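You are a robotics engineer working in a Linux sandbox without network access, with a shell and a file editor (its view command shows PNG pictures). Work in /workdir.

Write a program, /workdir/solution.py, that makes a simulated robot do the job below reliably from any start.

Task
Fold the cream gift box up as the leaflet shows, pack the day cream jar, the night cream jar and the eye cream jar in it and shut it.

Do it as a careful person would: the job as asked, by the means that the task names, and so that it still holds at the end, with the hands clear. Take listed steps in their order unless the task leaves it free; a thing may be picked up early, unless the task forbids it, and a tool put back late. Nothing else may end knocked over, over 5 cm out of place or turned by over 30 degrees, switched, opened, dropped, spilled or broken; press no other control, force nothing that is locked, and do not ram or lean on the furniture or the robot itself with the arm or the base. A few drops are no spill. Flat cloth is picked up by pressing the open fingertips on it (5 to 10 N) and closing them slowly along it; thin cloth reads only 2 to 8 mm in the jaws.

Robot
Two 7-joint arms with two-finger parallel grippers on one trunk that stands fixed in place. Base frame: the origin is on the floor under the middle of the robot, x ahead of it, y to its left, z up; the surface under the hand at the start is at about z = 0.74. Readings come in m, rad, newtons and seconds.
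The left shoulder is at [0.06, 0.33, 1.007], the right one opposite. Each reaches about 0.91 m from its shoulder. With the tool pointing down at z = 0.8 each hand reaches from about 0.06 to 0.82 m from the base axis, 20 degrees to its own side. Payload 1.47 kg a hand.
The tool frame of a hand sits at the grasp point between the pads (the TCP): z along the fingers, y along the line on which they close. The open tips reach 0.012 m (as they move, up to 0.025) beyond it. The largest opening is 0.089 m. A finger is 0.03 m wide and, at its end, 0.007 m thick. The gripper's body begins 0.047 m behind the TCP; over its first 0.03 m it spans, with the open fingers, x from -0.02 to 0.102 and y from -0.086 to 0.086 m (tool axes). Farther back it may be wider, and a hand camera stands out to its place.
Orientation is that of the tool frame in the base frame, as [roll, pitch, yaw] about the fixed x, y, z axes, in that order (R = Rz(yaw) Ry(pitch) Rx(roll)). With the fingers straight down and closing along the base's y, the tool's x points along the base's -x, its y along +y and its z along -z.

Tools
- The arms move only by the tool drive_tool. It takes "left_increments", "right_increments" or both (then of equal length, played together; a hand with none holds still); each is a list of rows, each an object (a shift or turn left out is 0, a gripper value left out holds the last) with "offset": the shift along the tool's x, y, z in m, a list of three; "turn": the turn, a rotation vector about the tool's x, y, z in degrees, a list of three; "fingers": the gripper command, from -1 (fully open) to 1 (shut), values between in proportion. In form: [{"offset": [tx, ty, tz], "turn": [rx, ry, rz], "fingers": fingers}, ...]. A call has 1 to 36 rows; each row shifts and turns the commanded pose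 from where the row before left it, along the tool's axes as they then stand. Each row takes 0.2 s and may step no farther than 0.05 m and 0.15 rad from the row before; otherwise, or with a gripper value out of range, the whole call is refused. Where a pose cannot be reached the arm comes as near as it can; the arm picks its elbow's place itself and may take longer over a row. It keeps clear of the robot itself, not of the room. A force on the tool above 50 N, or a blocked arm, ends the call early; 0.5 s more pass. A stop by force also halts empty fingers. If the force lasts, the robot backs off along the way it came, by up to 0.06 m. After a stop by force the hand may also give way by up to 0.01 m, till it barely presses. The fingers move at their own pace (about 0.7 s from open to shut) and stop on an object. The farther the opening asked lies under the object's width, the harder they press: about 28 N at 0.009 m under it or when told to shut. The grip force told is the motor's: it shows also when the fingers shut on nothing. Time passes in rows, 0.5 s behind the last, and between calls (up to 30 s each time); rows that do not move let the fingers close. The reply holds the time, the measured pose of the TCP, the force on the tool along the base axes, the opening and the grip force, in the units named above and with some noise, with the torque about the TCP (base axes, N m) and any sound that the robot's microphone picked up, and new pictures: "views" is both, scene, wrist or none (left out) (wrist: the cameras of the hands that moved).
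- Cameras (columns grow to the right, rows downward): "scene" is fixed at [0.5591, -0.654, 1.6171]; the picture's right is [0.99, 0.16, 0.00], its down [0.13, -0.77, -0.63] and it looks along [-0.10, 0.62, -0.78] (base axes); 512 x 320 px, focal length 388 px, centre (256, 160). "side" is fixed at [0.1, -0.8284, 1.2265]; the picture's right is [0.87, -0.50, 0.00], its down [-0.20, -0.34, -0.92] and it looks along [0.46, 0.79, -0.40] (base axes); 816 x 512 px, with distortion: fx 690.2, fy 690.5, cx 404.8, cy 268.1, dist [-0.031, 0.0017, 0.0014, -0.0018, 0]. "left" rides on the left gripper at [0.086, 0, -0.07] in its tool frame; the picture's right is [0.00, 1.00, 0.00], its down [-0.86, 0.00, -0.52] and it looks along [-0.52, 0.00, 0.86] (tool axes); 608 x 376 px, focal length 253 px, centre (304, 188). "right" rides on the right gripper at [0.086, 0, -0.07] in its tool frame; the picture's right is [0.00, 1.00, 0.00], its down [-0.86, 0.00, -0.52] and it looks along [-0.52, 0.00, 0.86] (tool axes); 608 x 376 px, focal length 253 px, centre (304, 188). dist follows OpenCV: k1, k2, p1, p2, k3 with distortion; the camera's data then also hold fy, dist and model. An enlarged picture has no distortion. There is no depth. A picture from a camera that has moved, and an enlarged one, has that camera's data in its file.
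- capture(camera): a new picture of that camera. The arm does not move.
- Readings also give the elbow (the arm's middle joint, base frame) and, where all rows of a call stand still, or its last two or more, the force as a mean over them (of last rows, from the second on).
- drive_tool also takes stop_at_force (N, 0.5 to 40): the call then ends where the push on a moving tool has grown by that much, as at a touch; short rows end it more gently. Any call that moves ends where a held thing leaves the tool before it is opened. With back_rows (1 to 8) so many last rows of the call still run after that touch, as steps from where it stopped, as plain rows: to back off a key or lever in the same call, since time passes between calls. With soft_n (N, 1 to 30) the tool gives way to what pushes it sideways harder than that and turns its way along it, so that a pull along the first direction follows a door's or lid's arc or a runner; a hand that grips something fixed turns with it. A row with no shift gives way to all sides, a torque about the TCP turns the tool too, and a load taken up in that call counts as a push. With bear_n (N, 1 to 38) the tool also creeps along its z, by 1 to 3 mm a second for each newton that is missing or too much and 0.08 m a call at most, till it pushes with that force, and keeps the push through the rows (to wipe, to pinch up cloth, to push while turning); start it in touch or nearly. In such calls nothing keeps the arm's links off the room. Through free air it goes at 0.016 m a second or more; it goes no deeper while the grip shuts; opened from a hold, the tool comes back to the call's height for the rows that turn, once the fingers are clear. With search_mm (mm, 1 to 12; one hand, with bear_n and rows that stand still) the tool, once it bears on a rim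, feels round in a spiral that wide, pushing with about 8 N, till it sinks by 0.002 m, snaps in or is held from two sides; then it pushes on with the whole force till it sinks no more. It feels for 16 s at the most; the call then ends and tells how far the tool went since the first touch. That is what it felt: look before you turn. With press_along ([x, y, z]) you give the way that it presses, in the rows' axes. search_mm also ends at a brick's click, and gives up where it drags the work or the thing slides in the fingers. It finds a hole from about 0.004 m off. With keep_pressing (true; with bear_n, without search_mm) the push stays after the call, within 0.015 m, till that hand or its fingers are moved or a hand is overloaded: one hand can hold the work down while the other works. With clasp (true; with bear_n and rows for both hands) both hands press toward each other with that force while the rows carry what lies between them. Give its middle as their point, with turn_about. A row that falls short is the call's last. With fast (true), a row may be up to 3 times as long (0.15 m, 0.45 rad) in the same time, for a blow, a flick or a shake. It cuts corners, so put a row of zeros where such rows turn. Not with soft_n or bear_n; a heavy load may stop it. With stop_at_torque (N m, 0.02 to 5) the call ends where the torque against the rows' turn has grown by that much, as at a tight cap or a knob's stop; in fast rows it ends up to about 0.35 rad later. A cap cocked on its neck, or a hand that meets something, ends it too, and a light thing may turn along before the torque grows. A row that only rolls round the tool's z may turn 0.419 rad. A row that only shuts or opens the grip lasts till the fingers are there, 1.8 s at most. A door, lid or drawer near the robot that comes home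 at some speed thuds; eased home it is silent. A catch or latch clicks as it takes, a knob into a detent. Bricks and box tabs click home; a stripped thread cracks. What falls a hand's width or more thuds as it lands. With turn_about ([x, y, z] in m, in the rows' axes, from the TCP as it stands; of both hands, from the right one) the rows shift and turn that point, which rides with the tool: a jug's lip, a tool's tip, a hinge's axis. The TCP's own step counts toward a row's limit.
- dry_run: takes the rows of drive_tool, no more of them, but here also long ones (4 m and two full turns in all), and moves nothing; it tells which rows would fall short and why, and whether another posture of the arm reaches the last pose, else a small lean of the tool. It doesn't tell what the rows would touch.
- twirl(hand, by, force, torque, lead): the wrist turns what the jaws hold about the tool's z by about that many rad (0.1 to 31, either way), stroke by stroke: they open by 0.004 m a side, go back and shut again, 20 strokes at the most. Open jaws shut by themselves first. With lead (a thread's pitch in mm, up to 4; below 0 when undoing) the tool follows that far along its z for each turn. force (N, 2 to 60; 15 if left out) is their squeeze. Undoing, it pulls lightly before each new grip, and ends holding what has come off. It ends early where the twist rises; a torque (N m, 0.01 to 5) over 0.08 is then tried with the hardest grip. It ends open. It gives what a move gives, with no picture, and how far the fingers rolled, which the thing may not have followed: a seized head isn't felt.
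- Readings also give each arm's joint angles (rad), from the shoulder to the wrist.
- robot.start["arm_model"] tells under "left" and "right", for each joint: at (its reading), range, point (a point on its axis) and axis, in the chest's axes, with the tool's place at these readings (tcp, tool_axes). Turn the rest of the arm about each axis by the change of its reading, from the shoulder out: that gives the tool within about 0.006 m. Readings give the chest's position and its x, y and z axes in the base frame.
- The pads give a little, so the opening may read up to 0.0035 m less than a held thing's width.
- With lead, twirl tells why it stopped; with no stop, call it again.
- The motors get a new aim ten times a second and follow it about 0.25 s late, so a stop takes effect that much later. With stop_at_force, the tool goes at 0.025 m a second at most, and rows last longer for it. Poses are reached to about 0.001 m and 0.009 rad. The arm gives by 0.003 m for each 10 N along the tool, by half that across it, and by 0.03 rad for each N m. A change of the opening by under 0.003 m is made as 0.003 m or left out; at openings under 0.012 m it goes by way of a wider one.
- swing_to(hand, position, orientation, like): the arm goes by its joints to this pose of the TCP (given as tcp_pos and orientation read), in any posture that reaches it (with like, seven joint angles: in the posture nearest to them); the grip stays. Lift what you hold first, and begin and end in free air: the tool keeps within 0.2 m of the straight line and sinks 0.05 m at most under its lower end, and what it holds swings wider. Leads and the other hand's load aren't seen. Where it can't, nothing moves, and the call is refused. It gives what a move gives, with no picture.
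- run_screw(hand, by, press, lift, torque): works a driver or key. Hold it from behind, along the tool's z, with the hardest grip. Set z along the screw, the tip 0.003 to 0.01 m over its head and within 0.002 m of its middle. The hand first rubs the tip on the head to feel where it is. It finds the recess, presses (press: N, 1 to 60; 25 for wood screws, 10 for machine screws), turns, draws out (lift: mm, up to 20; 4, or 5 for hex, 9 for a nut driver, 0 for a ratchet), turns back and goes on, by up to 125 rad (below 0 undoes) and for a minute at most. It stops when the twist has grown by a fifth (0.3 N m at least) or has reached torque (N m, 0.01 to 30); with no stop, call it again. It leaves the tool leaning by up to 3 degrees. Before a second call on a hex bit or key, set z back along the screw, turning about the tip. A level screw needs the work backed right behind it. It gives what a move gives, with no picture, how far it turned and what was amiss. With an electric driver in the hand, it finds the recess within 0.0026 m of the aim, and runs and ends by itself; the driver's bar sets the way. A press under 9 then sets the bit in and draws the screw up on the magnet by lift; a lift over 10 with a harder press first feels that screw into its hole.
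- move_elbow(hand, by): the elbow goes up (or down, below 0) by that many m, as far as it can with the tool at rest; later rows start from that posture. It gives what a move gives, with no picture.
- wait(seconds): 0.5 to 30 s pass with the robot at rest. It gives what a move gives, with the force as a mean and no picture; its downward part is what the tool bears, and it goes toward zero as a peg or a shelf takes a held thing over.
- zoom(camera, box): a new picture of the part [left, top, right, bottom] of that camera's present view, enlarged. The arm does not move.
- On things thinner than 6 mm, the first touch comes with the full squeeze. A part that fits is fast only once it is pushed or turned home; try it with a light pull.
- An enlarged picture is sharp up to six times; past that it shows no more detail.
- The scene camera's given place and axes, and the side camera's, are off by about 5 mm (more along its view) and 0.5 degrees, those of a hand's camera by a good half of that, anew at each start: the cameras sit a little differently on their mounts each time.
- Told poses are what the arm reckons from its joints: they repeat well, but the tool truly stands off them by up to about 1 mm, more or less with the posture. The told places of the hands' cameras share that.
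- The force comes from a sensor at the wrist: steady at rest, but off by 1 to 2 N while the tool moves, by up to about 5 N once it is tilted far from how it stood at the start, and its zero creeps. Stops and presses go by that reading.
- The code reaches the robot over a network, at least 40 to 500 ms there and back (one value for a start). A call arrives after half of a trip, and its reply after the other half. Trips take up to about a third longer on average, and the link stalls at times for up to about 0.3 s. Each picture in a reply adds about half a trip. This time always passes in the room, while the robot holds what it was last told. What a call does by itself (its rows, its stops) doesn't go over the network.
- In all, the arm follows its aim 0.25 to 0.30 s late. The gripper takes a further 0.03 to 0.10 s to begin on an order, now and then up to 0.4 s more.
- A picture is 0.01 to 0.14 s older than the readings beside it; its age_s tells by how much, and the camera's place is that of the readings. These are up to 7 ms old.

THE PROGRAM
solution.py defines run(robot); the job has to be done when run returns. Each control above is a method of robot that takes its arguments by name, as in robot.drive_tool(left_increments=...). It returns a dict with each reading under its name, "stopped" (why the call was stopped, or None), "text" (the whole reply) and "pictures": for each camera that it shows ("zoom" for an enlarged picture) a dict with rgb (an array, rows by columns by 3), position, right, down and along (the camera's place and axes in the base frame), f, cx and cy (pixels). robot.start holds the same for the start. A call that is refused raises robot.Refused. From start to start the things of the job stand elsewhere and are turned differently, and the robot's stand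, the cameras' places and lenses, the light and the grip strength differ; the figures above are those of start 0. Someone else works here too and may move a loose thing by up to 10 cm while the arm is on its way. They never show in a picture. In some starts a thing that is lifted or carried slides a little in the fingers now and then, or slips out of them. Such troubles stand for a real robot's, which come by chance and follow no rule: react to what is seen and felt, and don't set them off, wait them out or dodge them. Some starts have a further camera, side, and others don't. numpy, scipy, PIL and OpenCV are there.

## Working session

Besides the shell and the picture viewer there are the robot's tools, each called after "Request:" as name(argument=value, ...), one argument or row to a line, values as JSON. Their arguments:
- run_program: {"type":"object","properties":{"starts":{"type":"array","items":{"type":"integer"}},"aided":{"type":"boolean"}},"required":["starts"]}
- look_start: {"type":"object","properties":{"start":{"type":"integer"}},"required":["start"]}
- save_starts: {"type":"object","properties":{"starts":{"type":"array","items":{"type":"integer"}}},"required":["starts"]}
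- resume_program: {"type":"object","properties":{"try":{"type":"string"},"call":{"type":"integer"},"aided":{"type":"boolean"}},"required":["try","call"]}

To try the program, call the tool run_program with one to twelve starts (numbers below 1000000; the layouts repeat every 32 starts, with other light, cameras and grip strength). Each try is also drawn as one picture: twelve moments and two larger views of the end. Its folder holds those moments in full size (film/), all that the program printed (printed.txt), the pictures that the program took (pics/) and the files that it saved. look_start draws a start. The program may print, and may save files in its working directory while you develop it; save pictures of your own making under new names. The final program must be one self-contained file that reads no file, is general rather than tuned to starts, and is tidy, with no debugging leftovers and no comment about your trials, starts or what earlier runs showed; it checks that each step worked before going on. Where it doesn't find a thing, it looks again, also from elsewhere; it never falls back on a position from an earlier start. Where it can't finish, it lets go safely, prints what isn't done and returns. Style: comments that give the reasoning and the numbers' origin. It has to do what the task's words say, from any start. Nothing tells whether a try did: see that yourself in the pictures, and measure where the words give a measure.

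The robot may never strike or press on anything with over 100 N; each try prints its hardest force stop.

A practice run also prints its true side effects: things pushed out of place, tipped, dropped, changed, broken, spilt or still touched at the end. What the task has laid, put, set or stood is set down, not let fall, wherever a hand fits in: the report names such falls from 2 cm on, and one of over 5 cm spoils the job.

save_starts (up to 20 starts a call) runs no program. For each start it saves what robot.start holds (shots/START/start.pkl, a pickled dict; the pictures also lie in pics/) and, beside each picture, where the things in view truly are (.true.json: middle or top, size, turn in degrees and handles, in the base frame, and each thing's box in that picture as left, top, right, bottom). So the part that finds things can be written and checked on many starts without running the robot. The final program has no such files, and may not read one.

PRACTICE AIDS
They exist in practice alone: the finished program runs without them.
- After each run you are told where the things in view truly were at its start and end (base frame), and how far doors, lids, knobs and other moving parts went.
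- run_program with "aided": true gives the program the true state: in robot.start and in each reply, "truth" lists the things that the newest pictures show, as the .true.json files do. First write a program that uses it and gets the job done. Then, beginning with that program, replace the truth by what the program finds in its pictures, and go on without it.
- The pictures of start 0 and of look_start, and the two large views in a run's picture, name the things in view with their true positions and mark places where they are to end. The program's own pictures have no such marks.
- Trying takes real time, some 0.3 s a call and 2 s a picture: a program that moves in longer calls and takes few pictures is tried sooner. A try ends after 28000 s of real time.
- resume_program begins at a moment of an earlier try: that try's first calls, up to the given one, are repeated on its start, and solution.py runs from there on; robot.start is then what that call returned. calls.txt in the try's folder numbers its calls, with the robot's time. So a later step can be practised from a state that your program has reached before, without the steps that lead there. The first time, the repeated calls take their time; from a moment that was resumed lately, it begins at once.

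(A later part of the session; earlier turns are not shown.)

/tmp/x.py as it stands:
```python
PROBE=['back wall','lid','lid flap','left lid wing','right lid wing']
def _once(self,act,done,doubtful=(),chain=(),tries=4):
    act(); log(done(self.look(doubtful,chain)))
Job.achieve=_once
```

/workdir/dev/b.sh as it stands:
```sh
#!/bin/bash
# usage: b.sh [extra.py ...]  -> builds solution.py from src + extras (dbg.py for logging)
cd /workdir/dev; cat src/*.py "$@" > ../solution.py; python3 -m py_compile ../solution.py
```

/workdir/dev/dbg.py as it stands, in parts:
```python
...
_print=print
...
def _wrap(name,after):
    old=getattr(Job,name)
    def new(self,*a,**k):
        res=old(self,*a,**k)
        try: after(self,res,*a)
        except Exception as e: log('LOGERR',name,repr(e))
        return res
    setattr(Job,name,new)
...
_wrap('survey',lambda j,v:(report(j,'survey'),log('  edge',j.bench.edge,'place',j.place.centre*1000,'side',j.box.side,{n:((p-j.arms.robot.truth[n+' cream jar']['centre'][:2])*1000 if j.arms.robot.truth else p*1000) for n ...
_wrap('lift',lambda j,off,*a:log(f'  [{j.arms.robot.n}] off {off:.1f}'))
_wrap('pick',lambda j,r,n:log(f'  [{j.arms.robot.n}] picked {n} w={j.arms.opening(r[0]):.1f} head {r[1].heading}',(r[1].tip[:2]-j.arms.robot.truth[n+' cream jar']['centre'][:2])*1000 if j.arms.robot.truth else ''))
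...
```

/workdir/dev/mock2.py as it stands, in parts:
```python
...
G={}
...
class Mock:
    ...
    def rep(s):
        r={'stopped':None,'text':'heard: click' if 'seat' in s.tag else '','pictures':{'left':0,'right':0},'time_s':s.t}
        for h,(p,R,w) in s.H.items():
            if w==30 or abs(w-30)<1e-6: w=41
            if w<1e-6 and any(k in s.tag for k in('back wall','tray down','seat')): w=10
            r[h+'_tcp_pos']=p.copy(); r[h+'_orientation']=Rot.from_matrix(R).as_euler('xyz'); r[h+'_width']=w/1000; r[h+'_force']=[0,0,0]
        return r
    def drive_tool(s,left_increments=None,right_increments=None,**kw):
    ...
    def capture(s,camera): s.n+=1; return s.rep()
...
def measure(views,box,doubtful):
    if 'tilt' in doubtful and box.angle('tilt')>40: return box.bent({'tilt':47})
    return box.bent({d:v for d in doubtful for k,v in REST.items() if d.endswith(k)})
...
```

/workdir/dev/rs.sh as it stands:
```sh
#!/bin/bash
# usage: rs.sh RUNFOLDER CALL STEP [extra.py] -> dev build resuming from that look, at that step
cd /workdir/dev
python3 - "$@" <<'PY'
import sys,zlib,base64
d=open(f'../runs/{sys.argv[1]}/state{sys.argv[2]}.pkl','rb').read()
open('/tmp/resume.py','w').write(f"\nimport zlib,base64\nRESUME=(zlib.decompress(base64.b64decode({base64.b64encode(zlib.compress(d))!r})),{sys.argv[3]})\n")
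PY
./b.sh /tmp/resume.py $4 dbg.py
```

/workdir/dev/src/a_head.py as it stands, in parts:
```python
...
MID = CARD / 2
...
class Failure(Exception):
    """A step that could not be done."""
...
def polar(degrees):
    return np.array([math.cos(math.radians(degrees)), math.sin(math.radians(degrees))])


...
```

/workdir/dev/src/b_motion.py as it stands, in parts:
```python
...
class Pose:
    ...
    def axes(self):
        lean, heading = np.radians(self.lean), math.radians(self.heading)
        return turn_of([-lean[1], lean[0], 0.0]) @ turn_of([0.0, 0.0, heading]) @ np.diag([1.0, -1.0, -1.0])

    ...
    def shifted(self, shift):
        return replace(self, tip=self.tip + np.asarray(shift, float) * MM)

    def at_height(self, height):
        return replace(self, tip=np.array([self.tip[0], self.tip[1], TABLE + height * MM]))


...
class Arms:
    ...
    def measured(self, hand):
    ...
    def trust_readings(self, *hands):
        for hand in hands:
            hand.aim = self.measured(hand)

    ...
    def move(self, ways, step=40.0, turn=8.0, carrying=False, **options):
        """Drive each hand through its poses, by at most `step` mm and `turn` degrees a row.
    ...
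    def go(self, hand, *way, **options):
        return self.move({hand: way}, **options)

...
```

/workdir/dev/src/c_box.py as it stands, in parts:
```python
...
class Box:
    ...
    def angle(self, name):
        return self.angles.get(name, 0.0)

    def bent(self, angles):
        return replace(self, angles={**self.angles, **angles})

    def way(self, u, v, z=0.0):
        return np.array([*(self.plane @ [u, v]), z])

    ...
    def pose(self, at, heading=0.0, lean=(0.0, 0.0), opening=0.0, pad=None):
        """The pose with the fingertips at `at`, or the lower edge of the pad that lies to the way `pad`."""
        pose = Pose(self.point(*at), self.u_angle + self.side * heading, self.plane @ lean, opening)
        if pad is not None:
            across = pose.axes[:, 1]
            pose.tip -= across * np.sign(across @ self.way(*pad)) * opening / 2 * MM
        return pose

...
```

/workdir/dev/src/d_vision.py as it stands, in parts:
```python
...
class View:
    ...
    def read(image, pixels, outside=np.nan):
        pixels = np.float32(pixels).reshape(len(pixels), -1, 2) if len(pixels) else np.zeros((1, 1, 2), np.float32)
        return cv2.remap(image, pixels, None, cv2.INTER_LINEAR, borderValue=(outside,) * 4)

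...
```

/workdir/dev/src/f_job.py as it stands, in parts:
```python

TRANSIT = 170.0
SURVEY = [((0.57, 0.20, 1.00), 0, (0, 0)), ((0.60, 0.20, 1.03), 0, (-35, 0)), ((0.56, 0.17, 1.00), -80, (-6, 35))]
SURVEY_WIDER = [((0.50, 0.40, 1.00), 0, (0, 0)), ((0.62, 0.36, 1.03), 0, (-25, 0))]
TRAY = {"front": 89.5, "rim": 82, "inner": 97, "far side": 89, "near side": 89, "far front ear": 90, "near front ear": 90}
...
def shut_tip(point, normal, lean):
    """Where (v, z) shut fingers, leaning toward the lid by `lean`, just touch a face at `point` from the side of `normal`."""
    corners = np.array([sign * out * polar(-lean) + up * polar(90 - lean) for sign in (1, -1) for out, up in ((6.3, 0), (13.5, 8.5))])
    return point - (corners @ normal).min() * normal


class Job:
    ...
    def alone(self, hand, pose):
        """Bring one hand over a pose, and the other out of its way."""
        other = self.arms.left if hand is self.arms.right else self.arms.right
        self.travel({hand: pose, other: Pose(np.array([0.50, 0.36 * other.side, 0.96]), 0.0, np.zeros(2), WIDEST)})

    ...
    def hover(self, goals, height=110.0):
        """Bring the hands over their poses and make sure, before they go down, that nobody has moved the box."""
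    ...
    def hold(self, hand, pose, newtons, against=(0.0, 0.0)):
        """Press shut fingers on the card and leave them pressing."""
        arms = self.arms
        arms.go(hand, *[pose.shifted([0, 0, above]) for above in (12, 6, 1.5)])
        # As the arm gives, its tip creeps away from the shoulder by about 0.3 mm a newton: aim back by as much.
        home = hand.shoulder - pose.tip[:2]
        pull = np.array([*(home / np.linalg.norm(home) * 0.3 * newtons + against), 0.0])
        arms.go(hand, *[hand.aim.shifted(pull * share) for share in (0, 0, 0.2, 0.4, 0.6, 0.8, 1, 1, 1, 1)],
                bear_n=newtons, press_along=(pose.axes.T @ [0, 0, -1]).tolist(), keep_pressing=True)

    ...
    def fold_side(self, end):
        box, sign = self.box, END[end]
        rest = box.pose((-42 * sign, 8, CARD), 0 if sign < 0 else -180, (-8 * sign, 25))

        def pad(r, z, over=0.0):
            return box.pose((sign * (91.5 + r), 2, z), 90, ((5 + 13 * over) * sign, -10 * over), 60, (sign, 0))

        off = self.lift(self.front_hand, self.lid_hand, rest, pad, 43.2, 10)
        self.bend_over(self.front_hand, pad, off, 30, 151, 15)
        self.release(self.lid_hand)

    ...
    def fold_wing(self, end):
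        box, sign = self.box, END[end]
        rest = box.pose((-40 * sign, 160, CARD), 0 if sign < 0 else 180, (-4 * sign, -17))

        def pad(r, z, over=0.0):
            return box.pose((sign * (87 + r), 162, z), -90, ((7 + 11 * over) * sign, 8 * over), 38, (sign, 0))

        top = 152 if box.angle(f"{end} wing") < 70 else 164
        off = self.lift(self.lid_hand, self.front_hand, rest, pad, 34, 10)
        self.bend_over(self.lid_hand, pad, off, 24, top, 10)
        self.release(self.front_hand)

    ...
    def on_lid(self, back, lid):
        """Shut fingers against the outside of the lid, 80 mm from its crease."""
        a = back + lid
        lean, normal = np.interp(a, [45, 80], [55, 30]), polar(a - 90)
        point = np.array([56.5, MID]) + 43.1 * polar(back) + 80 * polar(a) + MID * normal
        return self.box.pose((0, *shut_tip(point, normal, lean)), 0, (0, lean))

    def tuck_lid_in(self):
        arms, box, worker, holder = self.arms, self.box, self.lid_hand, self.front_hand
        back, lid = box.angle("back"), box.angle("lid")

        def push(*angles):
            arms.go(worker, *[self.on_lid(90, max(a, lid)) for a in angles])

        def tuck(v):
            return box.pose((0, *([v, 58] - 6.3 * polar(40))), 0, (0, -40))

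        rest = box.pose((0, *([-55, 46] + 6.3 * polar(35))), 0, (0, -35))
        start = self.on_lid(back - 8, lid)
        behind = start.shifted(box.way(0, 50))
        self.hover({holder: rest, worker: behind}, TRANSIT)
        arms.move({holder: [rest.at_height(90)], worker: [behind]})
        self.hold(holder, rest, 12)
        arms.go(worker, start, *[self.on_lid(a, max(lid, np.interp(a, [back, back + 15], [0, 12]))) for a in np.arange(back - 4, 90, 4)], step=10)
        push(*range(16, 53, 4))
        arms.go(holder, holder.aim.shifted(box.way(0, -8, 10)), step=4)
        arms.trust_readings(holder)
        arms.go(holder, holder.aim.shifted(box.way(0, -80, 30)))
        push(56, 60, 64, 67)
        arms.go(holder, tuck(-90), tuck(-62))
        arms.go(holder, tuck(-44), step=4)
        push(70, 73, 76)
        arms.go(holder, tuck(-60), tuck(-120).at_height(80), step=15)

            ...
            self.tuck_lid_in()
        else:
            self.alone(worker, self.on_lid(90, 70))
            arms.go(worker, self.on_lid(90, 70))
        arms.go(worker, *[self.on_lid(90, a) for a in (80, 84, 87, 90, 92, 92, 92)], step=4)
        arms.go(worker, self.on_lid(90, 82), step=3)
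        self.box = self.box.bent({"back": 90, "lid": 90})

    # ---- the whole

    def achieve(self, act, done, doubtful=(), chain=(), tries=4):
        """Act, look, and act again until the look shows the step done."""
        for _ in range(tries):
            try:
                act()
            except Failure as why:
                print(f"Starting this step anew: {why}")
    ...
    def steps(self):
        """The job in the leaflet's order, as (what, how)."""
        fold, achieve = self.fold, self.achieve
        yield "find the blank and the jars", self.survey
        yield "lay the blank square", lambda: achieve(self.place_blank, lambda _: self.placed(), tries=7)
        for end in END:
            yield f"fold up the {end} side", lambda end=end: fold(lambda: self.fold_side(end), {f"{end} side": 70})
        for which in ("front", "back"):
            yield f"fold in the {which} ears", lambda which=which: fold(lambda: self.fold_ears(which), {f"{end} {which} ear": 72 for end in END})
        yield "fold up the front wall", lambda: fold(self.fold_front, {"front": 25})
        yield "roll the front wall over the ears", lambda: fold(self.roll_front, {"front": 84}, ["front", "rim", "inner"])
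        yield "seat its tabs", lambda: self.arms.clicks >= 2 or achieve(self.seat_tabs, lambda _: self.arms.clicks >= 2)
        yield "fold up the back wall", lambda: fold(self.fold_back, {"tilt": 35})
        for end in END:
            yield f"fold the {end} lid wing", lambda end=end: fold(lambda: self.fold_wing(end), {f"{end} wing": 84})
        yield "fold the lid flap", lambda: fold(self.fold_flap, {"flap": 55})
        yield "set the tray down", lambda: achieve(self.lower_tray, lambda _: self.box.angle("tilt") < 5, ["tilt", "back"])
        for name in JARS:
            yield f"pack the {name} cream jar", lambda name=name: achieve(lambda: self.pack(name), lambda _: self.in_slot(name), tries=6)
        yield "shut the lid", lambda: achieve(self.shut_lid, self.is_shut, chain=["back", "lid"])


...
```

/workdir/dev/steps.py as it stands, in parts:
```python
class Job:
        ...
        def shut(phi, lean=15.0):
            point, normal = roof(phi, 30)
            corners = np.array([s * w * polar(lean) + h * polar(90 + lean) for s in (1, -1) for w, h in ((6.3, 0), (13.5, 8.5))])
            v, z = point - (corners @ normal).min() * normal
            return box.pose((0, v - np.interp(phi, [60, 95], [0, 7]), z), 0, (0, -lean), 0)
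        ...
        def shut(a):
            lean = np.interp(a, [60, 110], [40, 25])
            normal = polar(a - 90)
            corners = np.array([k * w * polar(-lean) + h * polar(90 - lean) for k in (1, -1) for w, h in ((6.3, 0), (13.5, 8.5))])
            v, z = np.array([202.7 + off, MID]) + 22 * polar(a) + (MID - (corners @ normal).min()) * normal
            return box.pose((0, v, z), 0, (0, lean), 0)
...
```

```bash
cd /workdir/dev; cat mock2.py; sed -n 1,200p mock.py | head -80
```

```text
"""Kinematic mock: runs ../solution.py (dev build) and prints clearances."""
import numpy as np, sys, math, itertools, runpy
from scipy.spatial.transform import Rotation as Rot
def tl(w): return float(np.interp(w,[0,22,44,60,75,88.8],[24.3,24.7,23.5,20.8,17.0,12.3]))
def boxes(w):
    t=tl(w); B={}
    for s in(1,-1):
        def Y(a,b): return sorted((s*a,s*b))
        B[f'plate{s}']=((-15,15),Y(w/2,w/2+6.3),(t-40,t))
        B[f'rib{s}']=((-7.5,7.5),Y(w/2,w/2+13.5),(t-40,t-8.5))
        B[f'carrier{s}']=((-10,10),Y(w/2+3,w/2+22),(t-54,t-38))
        B[f'carrier2{s}']=((-10,10),Y(w/2+10,w/2+33),(t-68,t-52))
        B[f'knuckle{s}']=((-14,14),Y(20,max(51,w/2+42)),(-95,t-68))
    B['body']=((-25,36),(-51,51),(-110,-46)); B['top']=((-38,38),(-38,38),(-150,-110))
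    B['cam']=((70,102),(-16,16),(-86,-54)); B['brack']=((30,75),(-6,6),(-108,-78)); B['block']=((-53,-32),(-15,15),(-113,-75))
    B['wrist']=((-42,42),(-42,42),(-290,-150))
    return {k:np.array(v,float) for k,v in B.items()}
def edgepts(b,d=7):
    P=[]
    for ax in range(3):
        o=[i for i in range(3) if i!=ax]; n=max(2,int((b[ax,1]-b[ax,0])/d)+1)
        for i,j in itertools.product((0,1),(0,1)):
            q=np.zeros((n,3)); q[:,ax]=np.linspace(*b[ax],n); q[:,o[0]]=b[o[0],i]; q[:,o[1]]=b[o[1],j]; P.append(q)
    return np.vstack(P)
def sdf(P,b):
    q=np.abs(P-b.mean(1))-(b[:,1]-b[:,0])/2
def handdist(A,B):
    best=(1e9,)
    for (pa,Ra,wa),(pb,Rb,wb),flip in((A,B,0),(B,A,1)):
        ba=boxes(wa); names=[];P=[]
        for k,b in ba.items(): e=edgepts(b,12); P.append(e); names+=[k]*len(e)
        P=((np.vstack(P)@Ra.T+pa*1000)-pb*1000)@Rb
        for k,b in boxes(wb).items():
            d=sdf(P,b); i=d.argmin()
            if d[i]<best[0]: best=(d[i],)+((names[i],k) if not flip else (k,names[i]))
    return best

import pickle,glob,cv2
G={}
exec(''.join(open(f).read() for f in sorted(glob.glob('/workdir/dev/src/*.py'))),G)
class Refused(Exception): pass
LOW=[]
class Mock:
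    Refused=Refused
    def __init__(s):
        s.n=0; s.t=0; s.job=None; s.tag=''; s.worst={}; s.grip={'left':None,'right':None}
        s.H={h:[np.array([0.56,0.2*k,1.0]),np.diag([1.,-1,-1]),88.8] for h,k in(('left',1),('right',-1))}
        s.start=s.rep()
    def rep(s):
        r={'stopped':None,'text':'heard: click' if 'seat' in s.tag else '','pictures':{'left':0,'right':0},'time_s':s.t}
        for h,(p,R,w) in s.H.items():
            if w==30 or abs(w-30)<1e-6: w=41
            if w<1e-6 and any(k in s.tag for k in('back wall','tray down','seat')): w=10
            r[h+'_tcp_pos']=p.copy(); r[h+'_orientation']=Rot.from_matrix(R).as_euler('xyz'); r[h+'_width']=w/1000; r[h+'_force']=[0,0,0]
        return r
    def drive_tool(s,left_increments=None,right_increments=None,**kw):
        s.n+=1; rows={'left':left_increments,'right':right_increments}; n=len(left_increments or right_increments); assert n<=36
        box=s.job.box; CP=G['BORDER'].where(box.placed())*1000; CN=[list(G['PANELS'])[i] for i in G['BORDER'].panel]
        W=s.worst.setdefault(s.tag,{'hands':(1e9,),'table':(1e9,),'card':(1e9,),'reach':(0,),'head':(0,)})
        for i in range(n):
            for h,rs in rows.items():
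                if not rs: continue
                r=rs[i]; p,R,w=s.H[h]; tn=np.radians(r['turn'])
                assert np.linalg.norm(r['offset'])<=0.05 and np.linalg.norm(tn)<=0.15,(s.tag,s.n,r)
                s.H[h]=p,R,w=[p+R@r['offset'],R@Rot.from_rotvec(tn).as_matrix(),(1-r['fingers'])*44.4 if 'fingers' in r else w]
                wr=p-R[:,2]*.247; W['reach']=min(W['reach'],(-1000*np.linalg.norm(wr-[0.06,0.33 if h=='left' else -0.33,1.007]),h,str(s.n)))
                for k,b in boxes(w).items():
                    C=np.array(list(itertools.product(*b)))@R.T+p*1000
                    if s.job.placed() and 'pack' not in s.tag and 'lay' not in s.tag: LOW.extend(s.job.place.local(c/1000) for c in C[C[:,2]<740+32])
                    if k[:3] in('pla','rib') and 'pack' not in s.tag: continue
                    if k[:3] not in('pla','rib'): W['table']=min(W['table'],(C[:,2].min()-740,h,k))
                    d=sdf((CP-p*1000)@R,b); j=d.argmin(); W['card']=min(W['card'],(d[j]-1.5,h,k,CN[j],str(s.n)))
            if np.linalg.norm(s.H['left'][0]-s.H['right'][0])<.3: W['hands']=min(W['hands'],handdist(s.H['left'],s.H['right'])+(str(s.n),))
        s.t+=0.2*n+0.8
        return s.rep()
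    def wait(s,seconds): s.n+=1; s.t+=seconds; return s.rep()
    def capture(s,camera): s.n+=1; return s.rep()
Job=G['Job']; Box=G['Box']; GRID=G['GRID']
Job.views=lambda s,*h:[]
G['fit']=lambda v,b,*a,**k:b; G['agreement']=lambda v,b:1.0; G['lid_angle_by_print']=lambda v,b:(90,1)
G['find_jar']=lambda v,n,near=None,span=None:near
REST={'side':80,'ear':87,'wing':90,'flap':72}
def measure(views,box,doubtful):
    if 'tilt' in doubtful and box.angle('tilt')>40: return box.bent({'tilt':47})
    return box.bent({d:v for d in doubtful for k,v in REST.items() if d.endswith(k)})
Job.measure=staticmethod(measure)
def play(s,upto=99,quiet=False):
    c,a,jars,e,room=pickle.load(open('/workdir/dev/maps.pkl','rb'))[s]
    m=Mock(); job=m.job=Job(m); B=G['Bench'].__new__(G['Bench']); B.edge=e
    B.room=G['distances']((room==0)&(GRID[...,0]>0.68)&(abs(GRID[...,1])<0.33)|(abs(GRID[...,1])>0.6)|(GRID[...,0]>0.95))
    job.box=Box(c,a,1 if a>0 else -1); job.bench=B; job.jars=dict(jars); job.place=G['workplace'](B,job.box.side)
    for what,step in list(job.steps())[1:upto]:
        m.tag=what; step()
        if what in m.worst: print(s,f'{what[:22]:22s} t={m.t:.0f}',' | '.join(f'{k} {abs(v[0]) if k=="reach" else v[0]:.0f} '+'/'.join(v[1:]) for k,v in m.worst[what].items() if k!='head' and v[0]<1e8))
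    return m
if __name__=='__main__':
    upto=int(sys.argv[1])
    for s in sys.argv[2:]: play(int(s),upto)
    if LOW: print(cv2.approxPolyDP(cv2.convexHull(np.float32(LOW)),4,True)[:,0].round().tolist())
"""Kinematic mock: runs ../solution.py (dev build) and prints clearances."""
import numpy as np, sys, math, itertools, runpy
from scipy.spatial.transform import Rotation as Rot
def tl(w): return float(np.interp(w,[0,22,44,60,75,88.8],[24.3,24.7,23.5,20.8,17.0,12.3]))
def boxes(w):
    t=tl(w); B={}
    for s in(1,-1):
        def Y(a,b): return sorted((s*a,s*b))
        B[f'plate{s}']=((-15,15),Y(w/2,w/2+6.3),(t-40,t))
        B[f'rib{s}']=((-7.5,7.5),Y(w/2,w/2+13.5),(t-40,t-8.5))
        B[f'carrier{s}']=((-10,10),Y(w/2+3,w/2+22),(t-54,t-38))
        B[f'carrier2{s}']=((-10,10),Y(w/2+10,w/2+33),(t-68,t-52))
        B[f'knuckle{s}']=((-14,14),Y(20,max(51,w/2+42)),(-95,t-68))
    B['body']=((-25,36),(-51,51),(-110,-46)); B['top']=((-38,38),(-38,38),(-150,-110))
    B['cam']=((70,102),(-16,16),(-86,-54)); B['brack']=((30,75),(-6,6),(-108,-78)); B['block']=((-53,-32),(-15,15),(-113,-75))
    B['wrist']=((-42,42),(-42,42),(-290,-150))
    return {k:np.array(v,float) for k,v in B.items()}
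def edgepts(b,d=7):
    P=[]
    for ax in range(3):
        o=[i for i in range(3) if i!=ax]; n=max(2,int((b[ax,1]-b[ax,0])/d)+1)
        for i,j in itertools.product((0,1),(0,1)):
            q=np.zeros((n,3)); q[:,ax]=np.linspace(*b[ax],n); q[:,o[0]]=b[o[0],i]; q[:,o[1]]=b[o[1],j]; P.append(q)
    return np.vstack(P)
def sdf(P,b):
    q=np.abs(P-b.mean(1))-(b[:,1]-b[:,0])/2
def handdist(A,B):
    best=(1e9,)
    for (pa,Ra,wa),(pb,Rb,wb),flip in((A,B,0),(B,A,1)):
        ba=boxes(wa); names=[];P=[]
        for k,b in ba.items(): e=edgepts(b,12); P.append(e); names+=[k]*len(e)
        P=((np.vstack(P)@Ra.T+pa*1000)-pb*1000)@Rb
        for k,b in boxes(wb).items():
            d=sdf(P,b); i=d.argmin()
            if d[i]<best[0]: best=(d[i],)+((names[i],k) if not flip else (k,names[i]))
    return best
class Refused(Exception): pass
class Mock:
    Refused=Refused
    def __init__(s,G,centre=(0.55,0.0),yaw=0):
        s.G=G; s.n=0; s.t=0; s.centre=centre; s.yaw=yaw; s.angles={}; s.verbose=False
        s.H={h:[np.array([0.42,0.18*k,1.05]),np.diag([-1.,1,-1]),88.8] for h,k in(('left',1),('right',-1))}
        s.start=s.rep()
    def rep(s):
        r={'stopped':None,'text':'','pictures':{},'time_s':s.t}
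        for h,(p,R,w) in s.H.items():
            r[h+'_tcp_pos']=p.copy(); r[h+'_orientation']=Rot.from_matrix(R).as_euler('xyz'); r[h+'_width']=w/1000; r[h+'_force']=[0,0,0]; r[h+'_joint angles']=[0]*7
        r['truth']=[{'name':'cream gift box','centre':[*s.centre,0.741],'yaw':s.yaw,'tilt':0}]
        return r
    def card(s):
        import cv2
        G=s.G; st=G['Station'](s.centre,G['wrapped'](s.yaw+90),1 if G['wrapped'](s.yaw+90)>0 else -1); M=G['folded'](s.angles); P=[];N=[]
        for k,(_,_,_,o) in G['PANELS'].items():
            o=np.array(o,float)
            for a,b in zip(o,np.roll(o,-1,0)):
                for t in np.linspace(0,1,int(np.linalg.norm(b-a)/5)+2):
                    q=M[k]@np.r_[a+(b-a)*t,1.45,1]; P.append(st.point(*q[:3])*1000); N.append(k)
        return np.array(P),N
    def drive_tool(s,left_increments=None,right_increments=None,**kw):
        s.n+=1; rows={'left':left_increments,'right':right_increments}; n=len(left_increments or right_increments); assert n<=36
        best=(1e9,); low=(1e9,); cb=(1e9,); reach=0; CP,CN=s.card()
        for i in range(n):
            for h,rs in rows.items():
                if not rs: continue
                r=rs[i]; p,R,w=s.H[h]; tn=np.radians(r['turn'])
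                assert np.linalg.norm(r['offset'])<=0.05 and np.linalg.norm(tn)<=0.15,(s.n,r)
                s.H[h]=p,R,w=[p+R@r['offset'],R@Rot.from_rotvec(tn).as_matrix(),(1-r['fingers'])*44.4 if 'fingers' in r else w]
                reach=max(reach,np.linalg.norm((p-R[:,2]*.247)[:2]-[0.06,0.33 if h=='left' else -0.33]))
                for k,b in boxes(w).items():
                    if k[:3] in('pla','rib'): continue
                    z=(np.array(list(itertools.product(*b)))@R.T)[:,2].min()+p[2]*1000-740
                    low=min(low,(z,h,k))
                    d=sdf((CP-p*1000)@R,b); j=d.argmin(); cb=min(cb,(d[j]-1.5,h,k,CN[j]))
            best=min(best,handdist(s.H['left'],s.H['right']))
        s.t+=0.2*n+0.8
        if s.verbose or best[0]<25 or low[0]<15 or cb[0]<8 or reach>0.69:
            f=lambda t:f'{t[0]:.0f} '+'/'.join(t[1:])
            print(f'   call {s.n} rows {n}: hands {f(best)} | table {f(low)} | card {f(cb)} | reach {reach:.3f}')
        return s.rep()
```

```bash
cd /workdir/dev; python3 - <<'EOF'
p='src/f_job.py'; s=open(p).read()
a=s.index('    def tuck_lid_in'); b=s.index('    # ---- the whole')
s=s[:a]+'''    def on_flap(self, lid, flap, r):
        """Shut fingers against the outside of the flap, r mm from its crease, with the back wall upright."""
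        normal = polar(lid + flap)
        point = np.array([56.5, MID + 43.1]) + 103.1 * polar(90 + lid) + r * polar(90 + lid + flap) + MID * normal
        return self.box.pose((0, *shut_tip(point, normal, -40)), 0, (0, -40))

    def tuck_lid_in(self):
        arms, box, worker, holder = self.arms, self.box, self.lid_hand, self.front_hand
        back, lid = box.angle("back"), box.angle("lid")
        rest = box.pose((0, *([-55, 46] + 6.3 * polar(35))), 0, (0, -35))
        start = self.on_lid(back - 8, lid)
        behind = start.shifted(box.way(0, 50))
        self.hover({holder: rest, worker: behind}, TRANSIT)
        arms.move({holder: [rest.at_height(90)], worker: [behind]})
        self.hold(holder, rest, 12)
        arms.go(worker, start, *[self.on_lid(a, max(lid, np.interp(a, [back, back + 15], [0, 12]))) for a in np.arange(back - 4, 90, 4)], step=10)
        arms.go(worker, *[self.on_lid(90, max(a, lid)) for a in range(16, 53, 4)])
        arms.go(holder, holder.aim.shifted(box.way(0, -8, 10)), step=4)
        arms.trust_readings(holder)
        ready = self.on_flap(64, 30, 25)
        arms.go(holder, holder.aim.shifted(box.way(0, -80, 30)), ready.shifted(box.way(0, -60, 30)))
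        arms.go(worker, *[self.on_lid(90, a) for a in (56, 60, 64, 67)])
        arms.go(holder, ready, step=15)
        arms.go(holder, *[self.on_flap(64, flap, 25) for flap in np.linspace(40, 116, 9)])
        shares = np.linspace(0, 1, 7)[1:]
        if arms.move({worker: [self.on_lid(90, 67 + 13 * share) for share in shares],
                      holder: [self.on_flap(64 + 13 * share, 116 - 9 * share, 25 - 10 * share) for share in shares]}, stop_at_force=12):
            raise Failure("the lid has come down on a wall")
        arms.go(holder, holder.aim.shifted(box.way(0, -20, 4)), holder.aim.shifted(box.way(0, -80, 30)), step=15)

    def shut_lid(self):
        arms, worker = self.arms, self.lid_hand
        if self.box.angle("back") + self.box.angle("lid") < 165:
            self.tuck_lid_in()
        else:
            self.alone(worker, self.on_lid(90, 70))
            arms.go(worker, self.on_lid(90, 70))
        arms.go(worker, *[self.on_lid(90, a) for a in (82, 84, 87)], step=4)
        arms.go(worker, *[self.on_lid(90, a) for a in (90, 92, 92, 92)], step=4)
        arms.go(worker, *[self.on_lid(90, a) for a in (94, 94, 94)], step=4)
        arms.go(worker, *[self.on_lid(90, a) for a in (96, 96, 96)], step=4)
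        arms.go(worker, self.on_lid(90, 82), step=3)
        self.box = self.box.bent({"back": 90, "lid": 90, "flap": 88})

'''+s[b:]
s=s.replace('chain=["back", "lid"])','chain=["back", "lid", "flap"])')
s=s.replace('0 if sign < 0 else -180, (-8 * sign, 25))','0 if sign < 0 else -BACKWARD, (-8 * sign, 25))').replace('0 if sign < 0 else 180, (-4 * sign, -17))','0 if sign < 0 else BACKWARD, (-4 * sign, -17))')
s=s.replace('TRANSIT = 170.0\n','TRANSIT = 170.0\nBACKWARD = 180.0\n')
open(p,'w').write(s)
p='mock2.py'; s=open(p).read()
s=s.replace("def measure(views,box,doubtful):","def measure(views,box,doubtful,chain=()):").replace("Job.measure=staticmethod(measure)","G['recognise']=measure\nimport os\nfor kv in os.environ.get('SET','').split(): k,v=kv.split('='); G[k]=float(v)")
s=s.replace("def capture(s,camera): s.n+=1; return s.rep()","def capture(s,camera): s.n+=1; return s.rep()\n    def swing_to(s,**k): return s.rep()")
s=s.replace("r[h+'_force']=[0,0,0]\n        return r\n    def drive_tool(s,left_increments=None,right_increments=None,**kw):\n        s.n+=1; rows={'left':left_increments,'right':right_increments}; n=len(left_increments or right_increments); assert n<=36\n        box","r[h+'_force']=[0,0,0]; r[h+'_joint angles']=[.25,.15,0,1.9,0,1.7,.25]\n        return r\n    def drive_tool(s,left_increments=None,right_increments=None,**kw):\n        s.n+=1; rows={'left':left_increments,'right':right_increments}; n=len(left_increments or right_increments); assert n<=36\n        box")
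open(p,'w').write(s)
EOF
python3 mock2.py 99 46 | cut -c1-200; for b in 160 140 120; do echo $b; SET="BACKWARD=$b" python3 mock2.py 11 46 | grep far | cut -c1-200; done
```

```text
46 lay the blank square   t=88 hands 73 knuckle1/knuckle-1/37 | table 35 left/carrier-1 | card 32 left/carrier-1/inner/37 | reach 705 left/39
46 fold up the far side   t=146 hands 24 body/knuckle-1/67 | table 28 left/carrier1 | card 26 left/carrier1/base/61 | reach 708 right/58
46 fold up the near side  t=199 hands 12 body/carrier21/86 | table 28 left/carrier-1 | card 11 left/body/far back ear/79 | reach 646 left/77
46 fold in the front ears t=239 hands 23 body/body/107 | table 24 left/carrier-1 | card 1 right/carrier-1/far front ear/101 | reach 662 right/96
46 fold in the back ears  t=279 hands 22 body/body/127 | table 24 right/carrier1 | card 2 left/carrier1/far back ear/121 | reach 686 left/116
46 fold up the front wall t=318 hands 38 knuckle1/plate-1/147 | table 22 right/carrier1 | card 26 left/carrier-1/base/138 | reach 603 left/134
46 roll the front wall ov t=374 hands 8 knuckle1/knuckle-1/173 | table 23 left/carrier-1 | card -8 right/carrier21/inner/167 | reach 603 left/154
46 seat its tabs          t=397 hands 123 knuckle1/knuckle-1/181 | table 54 left/carrier1 | card 7 left/carrier-1/rim/188 | reach 678 left/181
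46 fold up the back wall  t=443 hands 123 knuckle1/knuckle-1/196 | table 54 left/carrier-1 | card 7 left/carrier-1/rim/203 | reach 678 left/196
46 fold the far lid wing  t=497 hands 18 body/block/223 | table 34 right/carrier-1 | card 11 left/cam/far side/221 | reach 694 left/213
46 fold the near lid wing t=547 hands 7 body/block/242 | table 34 right/carrier1 | card 11 left/cam/near side/240 | reach 689 right/233
46 fold the lid flap      t=588 hands 14 knuckle1/knuckle-1/260 | table 29 left/carrier-1 | card 12 right/body/rim/255 | reach 622 right/252
46 set the tray down      t=612 hands 123 knuckle1/knuckle-1/284 | table 54 left/carrier1 | card -12 left/knuckle-1/front/281 | reach 678 left/284
46 pack the day cream jar t=639 hands 127 knuckle1/knuckle-1/287 | table 46 left/carrier-1 | card 4 left/carrier1/rim/297 | reach 710 left/295
46 pack the night cream j t=663 hands 127 knuckle1/knuckle-1/302 | table 46 right/carrier-1 | card 4 right/carrier1/rim/312 | reach 604 right/314
46 pack the eye cream jar t=686 hands 127 knuckle1/knuckle-1/330 | table 46 right/carrier-1 | card 4 right/carrier1/rim/327 | reach 645 right/329
46 shut the lid           t=732 hands 16 plate1/rib-1/345 | table 63 left/carrier-1 | card -2 left/carrier-1/flap/339 | reach 603 left/332
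[[10.0, -219.0], [136.0, -84.0], [156.0, 10.0], [142.0, 170.0], [10.0, 286.0], [-10.0, 286.0], [-142.0, 170.0], [-156.0, -6.0], [-136.0, -84.0], [-10.0, -219.0]]
160
46 fold up the far side   t=145 hands 12 body/carrier2-1/67 | table 29 left/carrier1 | card 26 left/carrier1/base/61 | reach 708 right/58
46 fold up the near side  t=198 hands 12 body/carrier21/86 | table 28 left/carrier-1 | card 11 left/body/far back ear/79 | reach 646 left/77
46 fold in the front ears t=238 hands 23 body/body/107 | table 24 left/carrier-1 | card 1 right/carrier-1/far front ear/101 | reach 662 right/96
46 fold in the back ears  t=278 hands 22 body/body/127 | table 24 right/carrier1 | card 2 left/carrier1/far back ear/121 | reach 686 left/116
46 fold the far lid wing  t=496 hands 19 knuckle1/body/223 | table 34 left/carrier-1 | card 11 left/cam/far side/221 | reach 694 left/213
140
46 fold up the far side   t=144 hands 17 knuckle-1/carrier-1/67 | table 28 left/carrier1 | card 26 left/carrier1/base/61 | reach 708 right/58
46 fold up the near side  t=197 hands 12 body/carrier21/86 | table 28 left/carrier-1 | card 11 left/body/far back ear/79 | reach 646 left/77
46 fold in the front ears t=237 hands 23 body/body/107 | table 24 left/carrier-1 | card 1 right/carrier-1/far front ear/101 | reach 662 right/96
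46 fold in the back ears  t=277 hands 22 body/body/127 | table 24 right/carrier1 | card 2 left/carrier1/far back ear/121 | reach 686 left/116
46 fold the far lid wing  t=493 hands 12 carrier21/body/223 | table 33 right/carrier-1 | card 11 left/cam/far side/221 | reach 694 left/213
120
46 fold up the far side   t=143 hands 16 body/carrier2-1/67 | table 28 left/carrier1 | card 27 left/carrier1/base/61 | reach 708 right/58
46 fold up the near side  t=196 hands 12 body/carrier21/86 | table 28 left/carrier-1 | card 11 left/body/far back ear/79 | reach 646 left/77
46 fold in the front ears t=236 hands 23 body/body/107 | table 24 left/carrier-1 | card 1 right/carrier-1/far front ear/101 | reach 662 right/96
46 fold the far lid wing  t=492 hands 16 body/body/223 | table 34 left/carrier-1 | card 11 left/cam/far side/221 | reach 694 left/213
```

```bash
cd /workdir/dev; python3 - <<'EOF'
p='src/f_job.py'; s=open(p).read()
s=s.replace('BACKWARD = 180.0','BACKWARD = 120.0')
s=s.replace('''        arms.go(hand, *[pose.shifted([0, 0, above]) for above in (12, 6, 1.5)])
''','''        corner = abs(pose.axes[2, :2]) @ [15.0, 6.3]
        arms.go(hand, *[pose.shifted([0, 0, corner + above]) for above in (10, 4, -1)])
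''')
s=s.replace("rest = box.pose((0, *([-55, 46] + 6.3 * polar(35))), 0, (0, -35))","rest = box.pose((0, -50, 46), 0, (0, -35))")
open(p,'w').write(s)
p='dbg.py'; s=open(p).read()
s=s.replace("_wrap('lift',","JL=open('joints.txt','w',buffering=1)\n_wrap('travel',lambda j,r,g:_print(j.arms.robot.n,*[f\"{h.name[0]} {(h.aim.tip*1000).round()} h{h.aim.heading:.0f} {np.array(j.arms.reply[h.name+'_joint angles'])} el{np.array(j.arms.reply[h.name+'_elbow'])[2]*100:.0f} d{np.linalg.norm(j.arms.measured(h).tip-h.aim.tip)*1000:.0f}\" for h in g],file=JL))\n_wrap('lift',")
open(p,'w').write(s)
EOF
./rs.sh 030_start13 366 17 /tmp/x.py
```

```text
(no output)
```

Request:
resume_program(
  try="030_start13",
  call=364,
  aided=true,
)

```text
start 13: the program ran to its end; ended at 743 s after 36 calls; force stops 0; side effects: trial box lid is still touched; picture: runs/032_start13/film.png
truly, at the start (base frame, m): cream gift box middle [0.523, 0.017, 0.741], turned -95.0 degrees; day cream jar middle [0.575, 0.256, 0.752], turned 108.0 degrees; cream gift box inside top [0.524, 0.017, 0.743], turned -95.0 degrees; night cream jar middle [0.422, -0.286, 0.752], turned 10.0 degrees; eye cream jar middle [0.637, -0.306, 0.752], turned 155.0 degrees; cream gift box left front ear middle [0.453, 0.137, 0.741], turned to -0.0 degrees (shut 90.0, open 0.0); cream gift box front wall middle [0.445, 0.024, 0.741], turned to -0.0 degrees (shut 90.0, open 0.0); cream gift box wall top middle [0.42, 0.026, 0.741], turned to -0.0 degrees (shut 90.0, open 0.0); cream gift box inner wall middle [0.396, 0.029, 0.741], turned to 0.0 degrees (shut 90.0, open 0.0); cream gift box left side middle [0.533, 0.13, 0.741], turned to 0.0 degrees (shut 90.0, open 0.0); cream gift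 box left back ear middle [0.61, 0.123, 0.741], turned to 0.0 degrees (shut 90.0, open 0.0); cream gift box back wall middle [0.601, 0.011, 0.741], turned to -0.0 degrees (shut 90.0, open 0.0); cream gift box right front ear middle [0.433, -0.088, 0.741], turned to -0.0 degrees (shut 90.0, open 0.0); cream gift box right side middle [0.513, -0.095, 0.741], turned to 0.0 degrees (shut 90.0, open 0.0); cream gift box right back ear middle [0.59, -0.102, 0.741], turned to 0.0 degrees (shut 90.0, open 0.0); cream gift box left lid wing middle [0.685, 0.106, 0.741], turned to 0.0 degrees (shut 90.0, open 0.0)
truly, at the end (base frame, m): cream gift box middle [0.491, 0.034, 0.741], turned -179.0 degrees; day cream jar middle [0.442, 0.032, 0.755], turned 109.0 degrees; cream gift box inside top [0.492, 0.032, 0.743], turned -179.0 degrees; night cream jar middle [0.489, 0.031, 0.755], turned 11.0 degrees; eye cream jar middle [0.537, 0.032, 0.755], turned 156.0 degrees; cream gift box lid flap middle [0.491, 0.055, 0.85], turned to 71.9 degrees (shut 90.0, open 0.0); cream gift box lid middle [0.492, 0.004, 0.821], turned to 55.9 degrees (shut 90.0, open 0.0); cream gift box wall top middle [0.49, 0.087, 0.785], turned to 83.7 degrees (shut 90.0, open 0.0); cream gift box front wall middle [0.49, 0.09, 0.763], turned to 89.3 degrees (shut 90.0, open 0.0); cream gift box inner wall middle [0.49, 0.083, 0.764], turned to 95.3 degrees (shut 90.0, open 0.0); cream gift box right lid wing middle [0.405, 0.015, 0.812], turned to 90.0 degrees (shut 90.0, open 0.0); cream gift box left lid wing middle [0.579, 0.019, 0.812], turned to 89.7 degrees (shut 90.0, open 0.0); cream gift box left front ear middle [0.555, 0.088, 0.764], turned to 89.5 degrees (shut 90.0, open 0.0); cream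 gift box back wall middle [0.493, -0.027, 0.763], turned to 78.2 degrees (shut 90.0, open 0.0); cream gift box right back ear middle [0.425, -0.022, 0.763], turned to 88.5 degrees (shut 90.0, open 0.0); cream gift box left back ear middle [0.56, -0.019, 0.763], turned to 88.5 degrees (shut 90.0, open 0.0)
truly, parts that move: cream gift box left front ear turns from 90 (shut) to 0 (open) degrees: -0 at the start, -0 to 90.9 on the way, 89.5 at the end; cream gift box front wall turns from 90 (shut) to 0 (open) degrees: -0 at the start, -0 to 90.6 on the way, 89.3 at the end; cream gift box wall top turns from 90 (shut) to 0 (open) degrees: -0 at the start, -0 to 83.7 on the way, 83.7 at the end; cream gift box inner wall turns from 90 (shut) to 0 (open) degrees: 0 at the start, 0 to 96.6 on the way, 95.3 at the end; cream gift box left side turns from 90 (shut) to 0 (open) degrees: 0 at the start, 0 to 88.7 on the way, 88.7 at the end; cream gift box left back ear turns from 90 (shut) to 0 (open) degrees: 0 at the start, 0 to 90.1 on the way, 88.5 at the end; cream gift box back wall turns from 90 (shut) to 0 (open) degrees: -0 at the start, -0 to 90.6 on the way, 78.2 at the end; cream gift box right front ear turns from 90 (shut) to 0 (open) degrees: -0 at the start, -0 to -0 on the way, -0 at the end
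Stopped, because the lid has come down on a wall. Not done: shut the lid.
```

```bash
cd /workdir/runs; cat 032_start13/log.txt 032_start13/joints.txt
```

```text
== 17 shut the lid
   p[367] bw=44 l=-0 lf=71 llw=90 rlw=90 box [0.1 1.7]
   p[368] bw=44 l=-0 lf=71 llw=90 rlw=90 box [0.1 1.7]
   p[369] l=-0 lf=71 llw=90 rlw=90 box [0.1 1.7]
   p[370] l=-0 lf=71 llw=90 rlw=90 box [0.1 1.7]
   p[373] l=-0 lf=71 llw=90 rlw=90 box [0.1 1.7] | l [  0.4 -49.9  89.9] F[-0.  0. -0.] | r [  0.4 215.7  61.8] F[-0. -0.  0.]
   p[374] l=-0 lf=71 rlw=90 box [0.1 1.7] | l [  1.1 -50.3  49. ] F[-0.  0. -0.] | r [ -0.1 215.5  61.9] F[-0. -0. -0.]
   p[375] l=-0 lf=71 llw=90 rlw=90 box [0.1 1.7] | l [  1.1 -51.6  46.7] F[ 0. -0. 12.] | r [  0.1 215.2  61.5] F[-0. -0. -0.]
   p[376] bw=91 l=9 lf=71 llw=90 rlw=90 box [1.1 2.7] | l [  1.  -53.   45.2] F[-0. -2. 11.]
   p[377] bw=91 l=50 lf=71 llw=90 rlw=90 box [1.1 2.7] | l [  1.  -53.   45.1] F[-0. -2. 11.] | r [ 0.3 -4.9 96.9] F[0. 1. 2.]
   p[378] bw=91 l=51 lf=71 llw=90 rlw=90 box [1.1 2.7] | l [ -2.6 -60.3  47.8] F[-0.  0. -1.] | r [ 0.2 -4.6 96.6] F[-1.  0.  2.]
   p[379] bw=91 l=51 lf=71 llw=90 rlw=90 box [1.1 2.7] | r [ 0.2 -4.4 96.4] F[-1.  1.  1.]
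   p[380] bw=91 l=65 lf=71 llw=90 rlw=90 box [0.1 1.7] | r [  0.3 -16.5  78.7] F[-1. -0.  2.]
   p[381] bw=91 l=65 lf=71 llw=90 rlw=90 box [0.1 1.7] | l [  0.5 -61.5  92.8] F[ 0.  0. -0.] | r [  0.6 -16.1  78.9] F[-1. -0.  1.]
   p[382] bw=86 l=70 lf=96 llw=90 rlw=90 box [1.1 1.7] | l [  0.6 -43.6  64.9] F[ 0. -2.  0.] | r [  0.6 -15.9  78.6] F[-0.  2.  1.]
  [383] STOP stopped in row 6 (right hand): the force on the tool changed by as much as was asked; the commanded pose now lies on the row's line, as far along as the tool got
   p[383] bw=87 l=74 lf=92 llw=90 rlw=90 box [2.1 0.7] | l [ -0.  -48.9  55.6] F[ 0. -0.  0.] | r [  1.1 -20.1  73.1] F[0. 1. 2.]
   p[384] bw=87 l=74 lf=91 llw=90 rlw=90 box [1.1 0.7] | l [  0.3 -77.7  89.5] F[-0.  0. -0.] | r [  0.3 -19.4  72.8] F[0. 0. 2.]
   p[385] bw=78 l=56 lf=72 llw=90 rlw=90 box [1.1 0.7] | l [  0.4 -77.3  89.5] F[-0.  0. -0.] | r [  0.2   3.6 110.9] F[-0.  0. -0.]
!! Stopped, because the lid has come down on a wall. Not done: shut the lid.
369 l [489.  85. 910.] h1 [ 0.4  0.  -0.1  2.3  0.8  0.9 -0.2] el130 d1 r [ 495. -181.  910.] h1 [ 0.4  0.1 -0.5  2.2  1.1  1.3 -0.8] el129 d1
```

```bash
cd /workdir/dev; python3 - <<'EOF'
p='src/f_job.py'; s=open(p).read()
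a=s.index('    def on_flap'); b=s.index('    def tuck_lid_in')
s=s[:a]+'''    def on_flap(self, flap):
        """Shut fingers against the outside of the flap, 25 mm from its crease, with the lid 26 degrees short of shut."""
        normal = polar(64 + flap)
        point = np.array([56.5, MID + 43.1]) + 103.1 * polar(154) + 25 * polar(154 + flap) + MID * normal
        return self.box.pose((0, *shut_tip(point, normal, -55)), 0, (0, -55))

'''+s[b:]
a=s.index('        ready = self.on_flap'); b=s.index('    def shut_lid')
s=s[:a]+'''        arms.go(holder, holder.aim.shifted(box.way(0, -80, 30)), self.on_flap(30).shifted(box.way(0, -60, 20)))
        arms.go(worker, *[self.on_lid(90, a) for a in (56, 60, 64, 67)])
        arms.go(holder, self.on_flap(30), *map(self.on_flap, np.linspace(40, 122, 9)), step=15)
        if arms.move({worker: [self.on_lid(90, 80)], holder: [holder.aim.shifted(box.way(0, -3, -10))]}, step=3, turn=0.001 + 8, stop_at_force=15):
            raise Failure("the lid has come down on a wall")
        arms.go(holder, holder.aim.shifted(box.way(0, -20, 4)), holder.aim.shifted(box.way(0, -80, 30)), step=15)

'''+s[b:]
s=s.replace('''        if arms.move({worker: [self.on_lid(90, 80)], holder: [holder.aim.shifted(box.way(0, -3, -10))]}, step=3, turn=0.001 + 8, stop_at_force=15):
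''','''        shares = np.linspace(0.2, 1, 5)
        if arms.move({worker: [self.on_lid(90, 67 + 13 * share) for share in shares],
                      holder: [holder.aim.shifted(box.way(0, -3, -10) * share) for share in shares]}, stop_at_force=15):
''')
open(p,'w').write(s)
EOF
python3 mock2.py 99 46 | grep shut;  ./rs.sh 030_start13 366 17 /tmp/x.py
```

```text
46 shut the lid           t=726 hands 13 plate1/plate-1/345 | table 52 right/knuckle1 | card -2 left/carrier-1/flap/339 | reach 603 left/332
```

Request:
resume_program(
  try="030_start13",
  call=364,
  aided=true,
)

```text
start 13: the program ran to its end; ended at 756 s after 50 calls; force stops 0; side effects: none; picture: runs/033_start13/film.png
truly, at the start (base frame, m): cream gift box middle [0.523, 0.017, 0.741], turned -95.0 degrees; day cream jar middle [0.575, 0.256, 0.752], turned 108.0 degrees; cream gift box inside top [0.524, 0.017, 0.743], turned -95.0 degrees; night cream jar middle [0.422, -0.286, 0.752], turned 10.0 degrees; eye cream jar middle [0.637, -0.306, 0.752], turned 155.0 degrees; cream gift box left front ear middle [0.453, 0.137, 0.741], turned to -0.0 degrees (shut 90.0, open 0.0); cream gift box front wall middle [0.445, 0.024, 0.741], turned to -0.0 degrees (shut 90.0, open 0.0); cream gift box wall top middle [0.42, 0.026, 0.741], turned to -0.0 degrees (shut 90.0, open 0.0); cream gift box inner wall middle [0.396, 0.029, 0.741], turned to 0.0 degrees (shut 90.0, open 0.0); cream gift box left side middle [0.533, 0.13, 0.741], turned to 0.0 degrees (shut 90.0, open 0.0); cream gift box left back ear middle [0.61, 0.123, 0.741], turned to 0.0 degrees (shut 90.0, open 0.0); cream gift box back wall middle [0.601, 0.011, 0.741], turned to -0.0 degrees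 (shut 90.0, open 0.0); cream gift box right front ear middle [0.433, -0.088, 0.741], turned to -0.0 degrees (shut 90.0, open 0.0); cream gift box right side middle [0.513, -0.095, 0.741], turned to 0.0 degrees (shut 90.0, open 0.0); cream gift box right back ear middle [0.59, -0.102, 0.741], turned to 0.0 degrees (shut 90.0, open 0.0); cream gift box left lid wing middle [0.685, 0.106, 0.741], turned to 0.0 degrees (shut 90.0, open 0.0)
truly, at the end (base frame, m): day cream jar middle [0.442, 0.032, 0.755], turned 109.0 degrees; cream gift box inside top [0.491, 0.031, 0.743], turned -179.0 degrees; cream gift box wall top middle [0.49, 0.087, 0.785], turned to 82.4 degrees (shut 90.0, open 0.0); cream gift box front wall middle [0.49, 0.09, 0.763], turned to 89.4 degrees (shut 90.0, open 0.0); cream gift box inner wall middle [0.49, 0.083, 0.764], turned to 96.6 degrees (shut 90.0, open 0.0); cream gift box lid flap middle [0.49, 0.078, 0.762], turned to 84.5 degrees (shut 90.0, open 0.0); cream gift box left back ear middle [0.559, -0.019, 0.763], turned to 89.4 degrees (shut 90.0, open 0.0); cream gift box back wall middle [0.492, -0.024, 0.763], turned to 87.7 degrees (shut 90.0, open 0.0); cream gift box lid middle [0.491, 0.026, 0.782], turned to 95.2 degrees (shut 90.0, open 0.0); cream gift box left lid wing middle [0.578, 0.03, 0.766], turned to 89.7 degrees (shut 90.0, open 0.0); cream gift box left side middle [0.582, 0.035, 0.763], turned to 89.6 degrees (shut 90.0, open 0.0); cream gift box right back ear middle [0.424, -0.022, 0.763], turned to 89.4 degrees (shut 90.0, open 0.0); cream gift box right lid wing middle [0.404, 0.026, 0.766], turned to 90.0 degrees (shut 90.0, open 0.0); cream gift box right side middle [0.399, 0.031, 0.763], turned to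 89.6 degrees (shut 90.0, open 0.0); leaflet middle [0.958, -0.085, 0.873], turned -73.0 degrees
truly, parts that move: cream gift box left front ear turns from 90 (shut) to 0 (open) degrees: -0 at the start, -0 to 90.6 on the way, 89.5 at the end; cream gift box front wall turns from 90 (shut) to 0 (open) degrees: -0 at the start, -0 to 90.3 on the way, 89.4 at the end; cream gift box wall top turns from 90 (shut) to 0 (open) degrees: -0 at the start, -0 to 82.4 on the way, 82.4 at the end; cream gift box inner wall turns from 90 (shut) to 0 (open) degrees: 0 at the start, 0 to 96.6 on the way, 96.6 at the end; cream gift box left side turns from 90 (shut) to 0 (open) degrees: 0 at the start, 0 to 89.6 on the way, 89.6 at the end; cream gift box left back ear turns from 90 (shut) to 0 (open) degrees: 0 at the start, 0 to 90.1 on the way, 89.4 at the end; cream gift box back wall turns from 90 (shut) to 0 (open) degrees: -0 at the start, -0 to 90.6 on the way, 87.7 at the end; cream gift box right front ear turns from 90 (shut) to 0 (open) degrees: -0 at the start, -0 to -0 on the way, -0 at the end
The box is folded, packed and shut.
```

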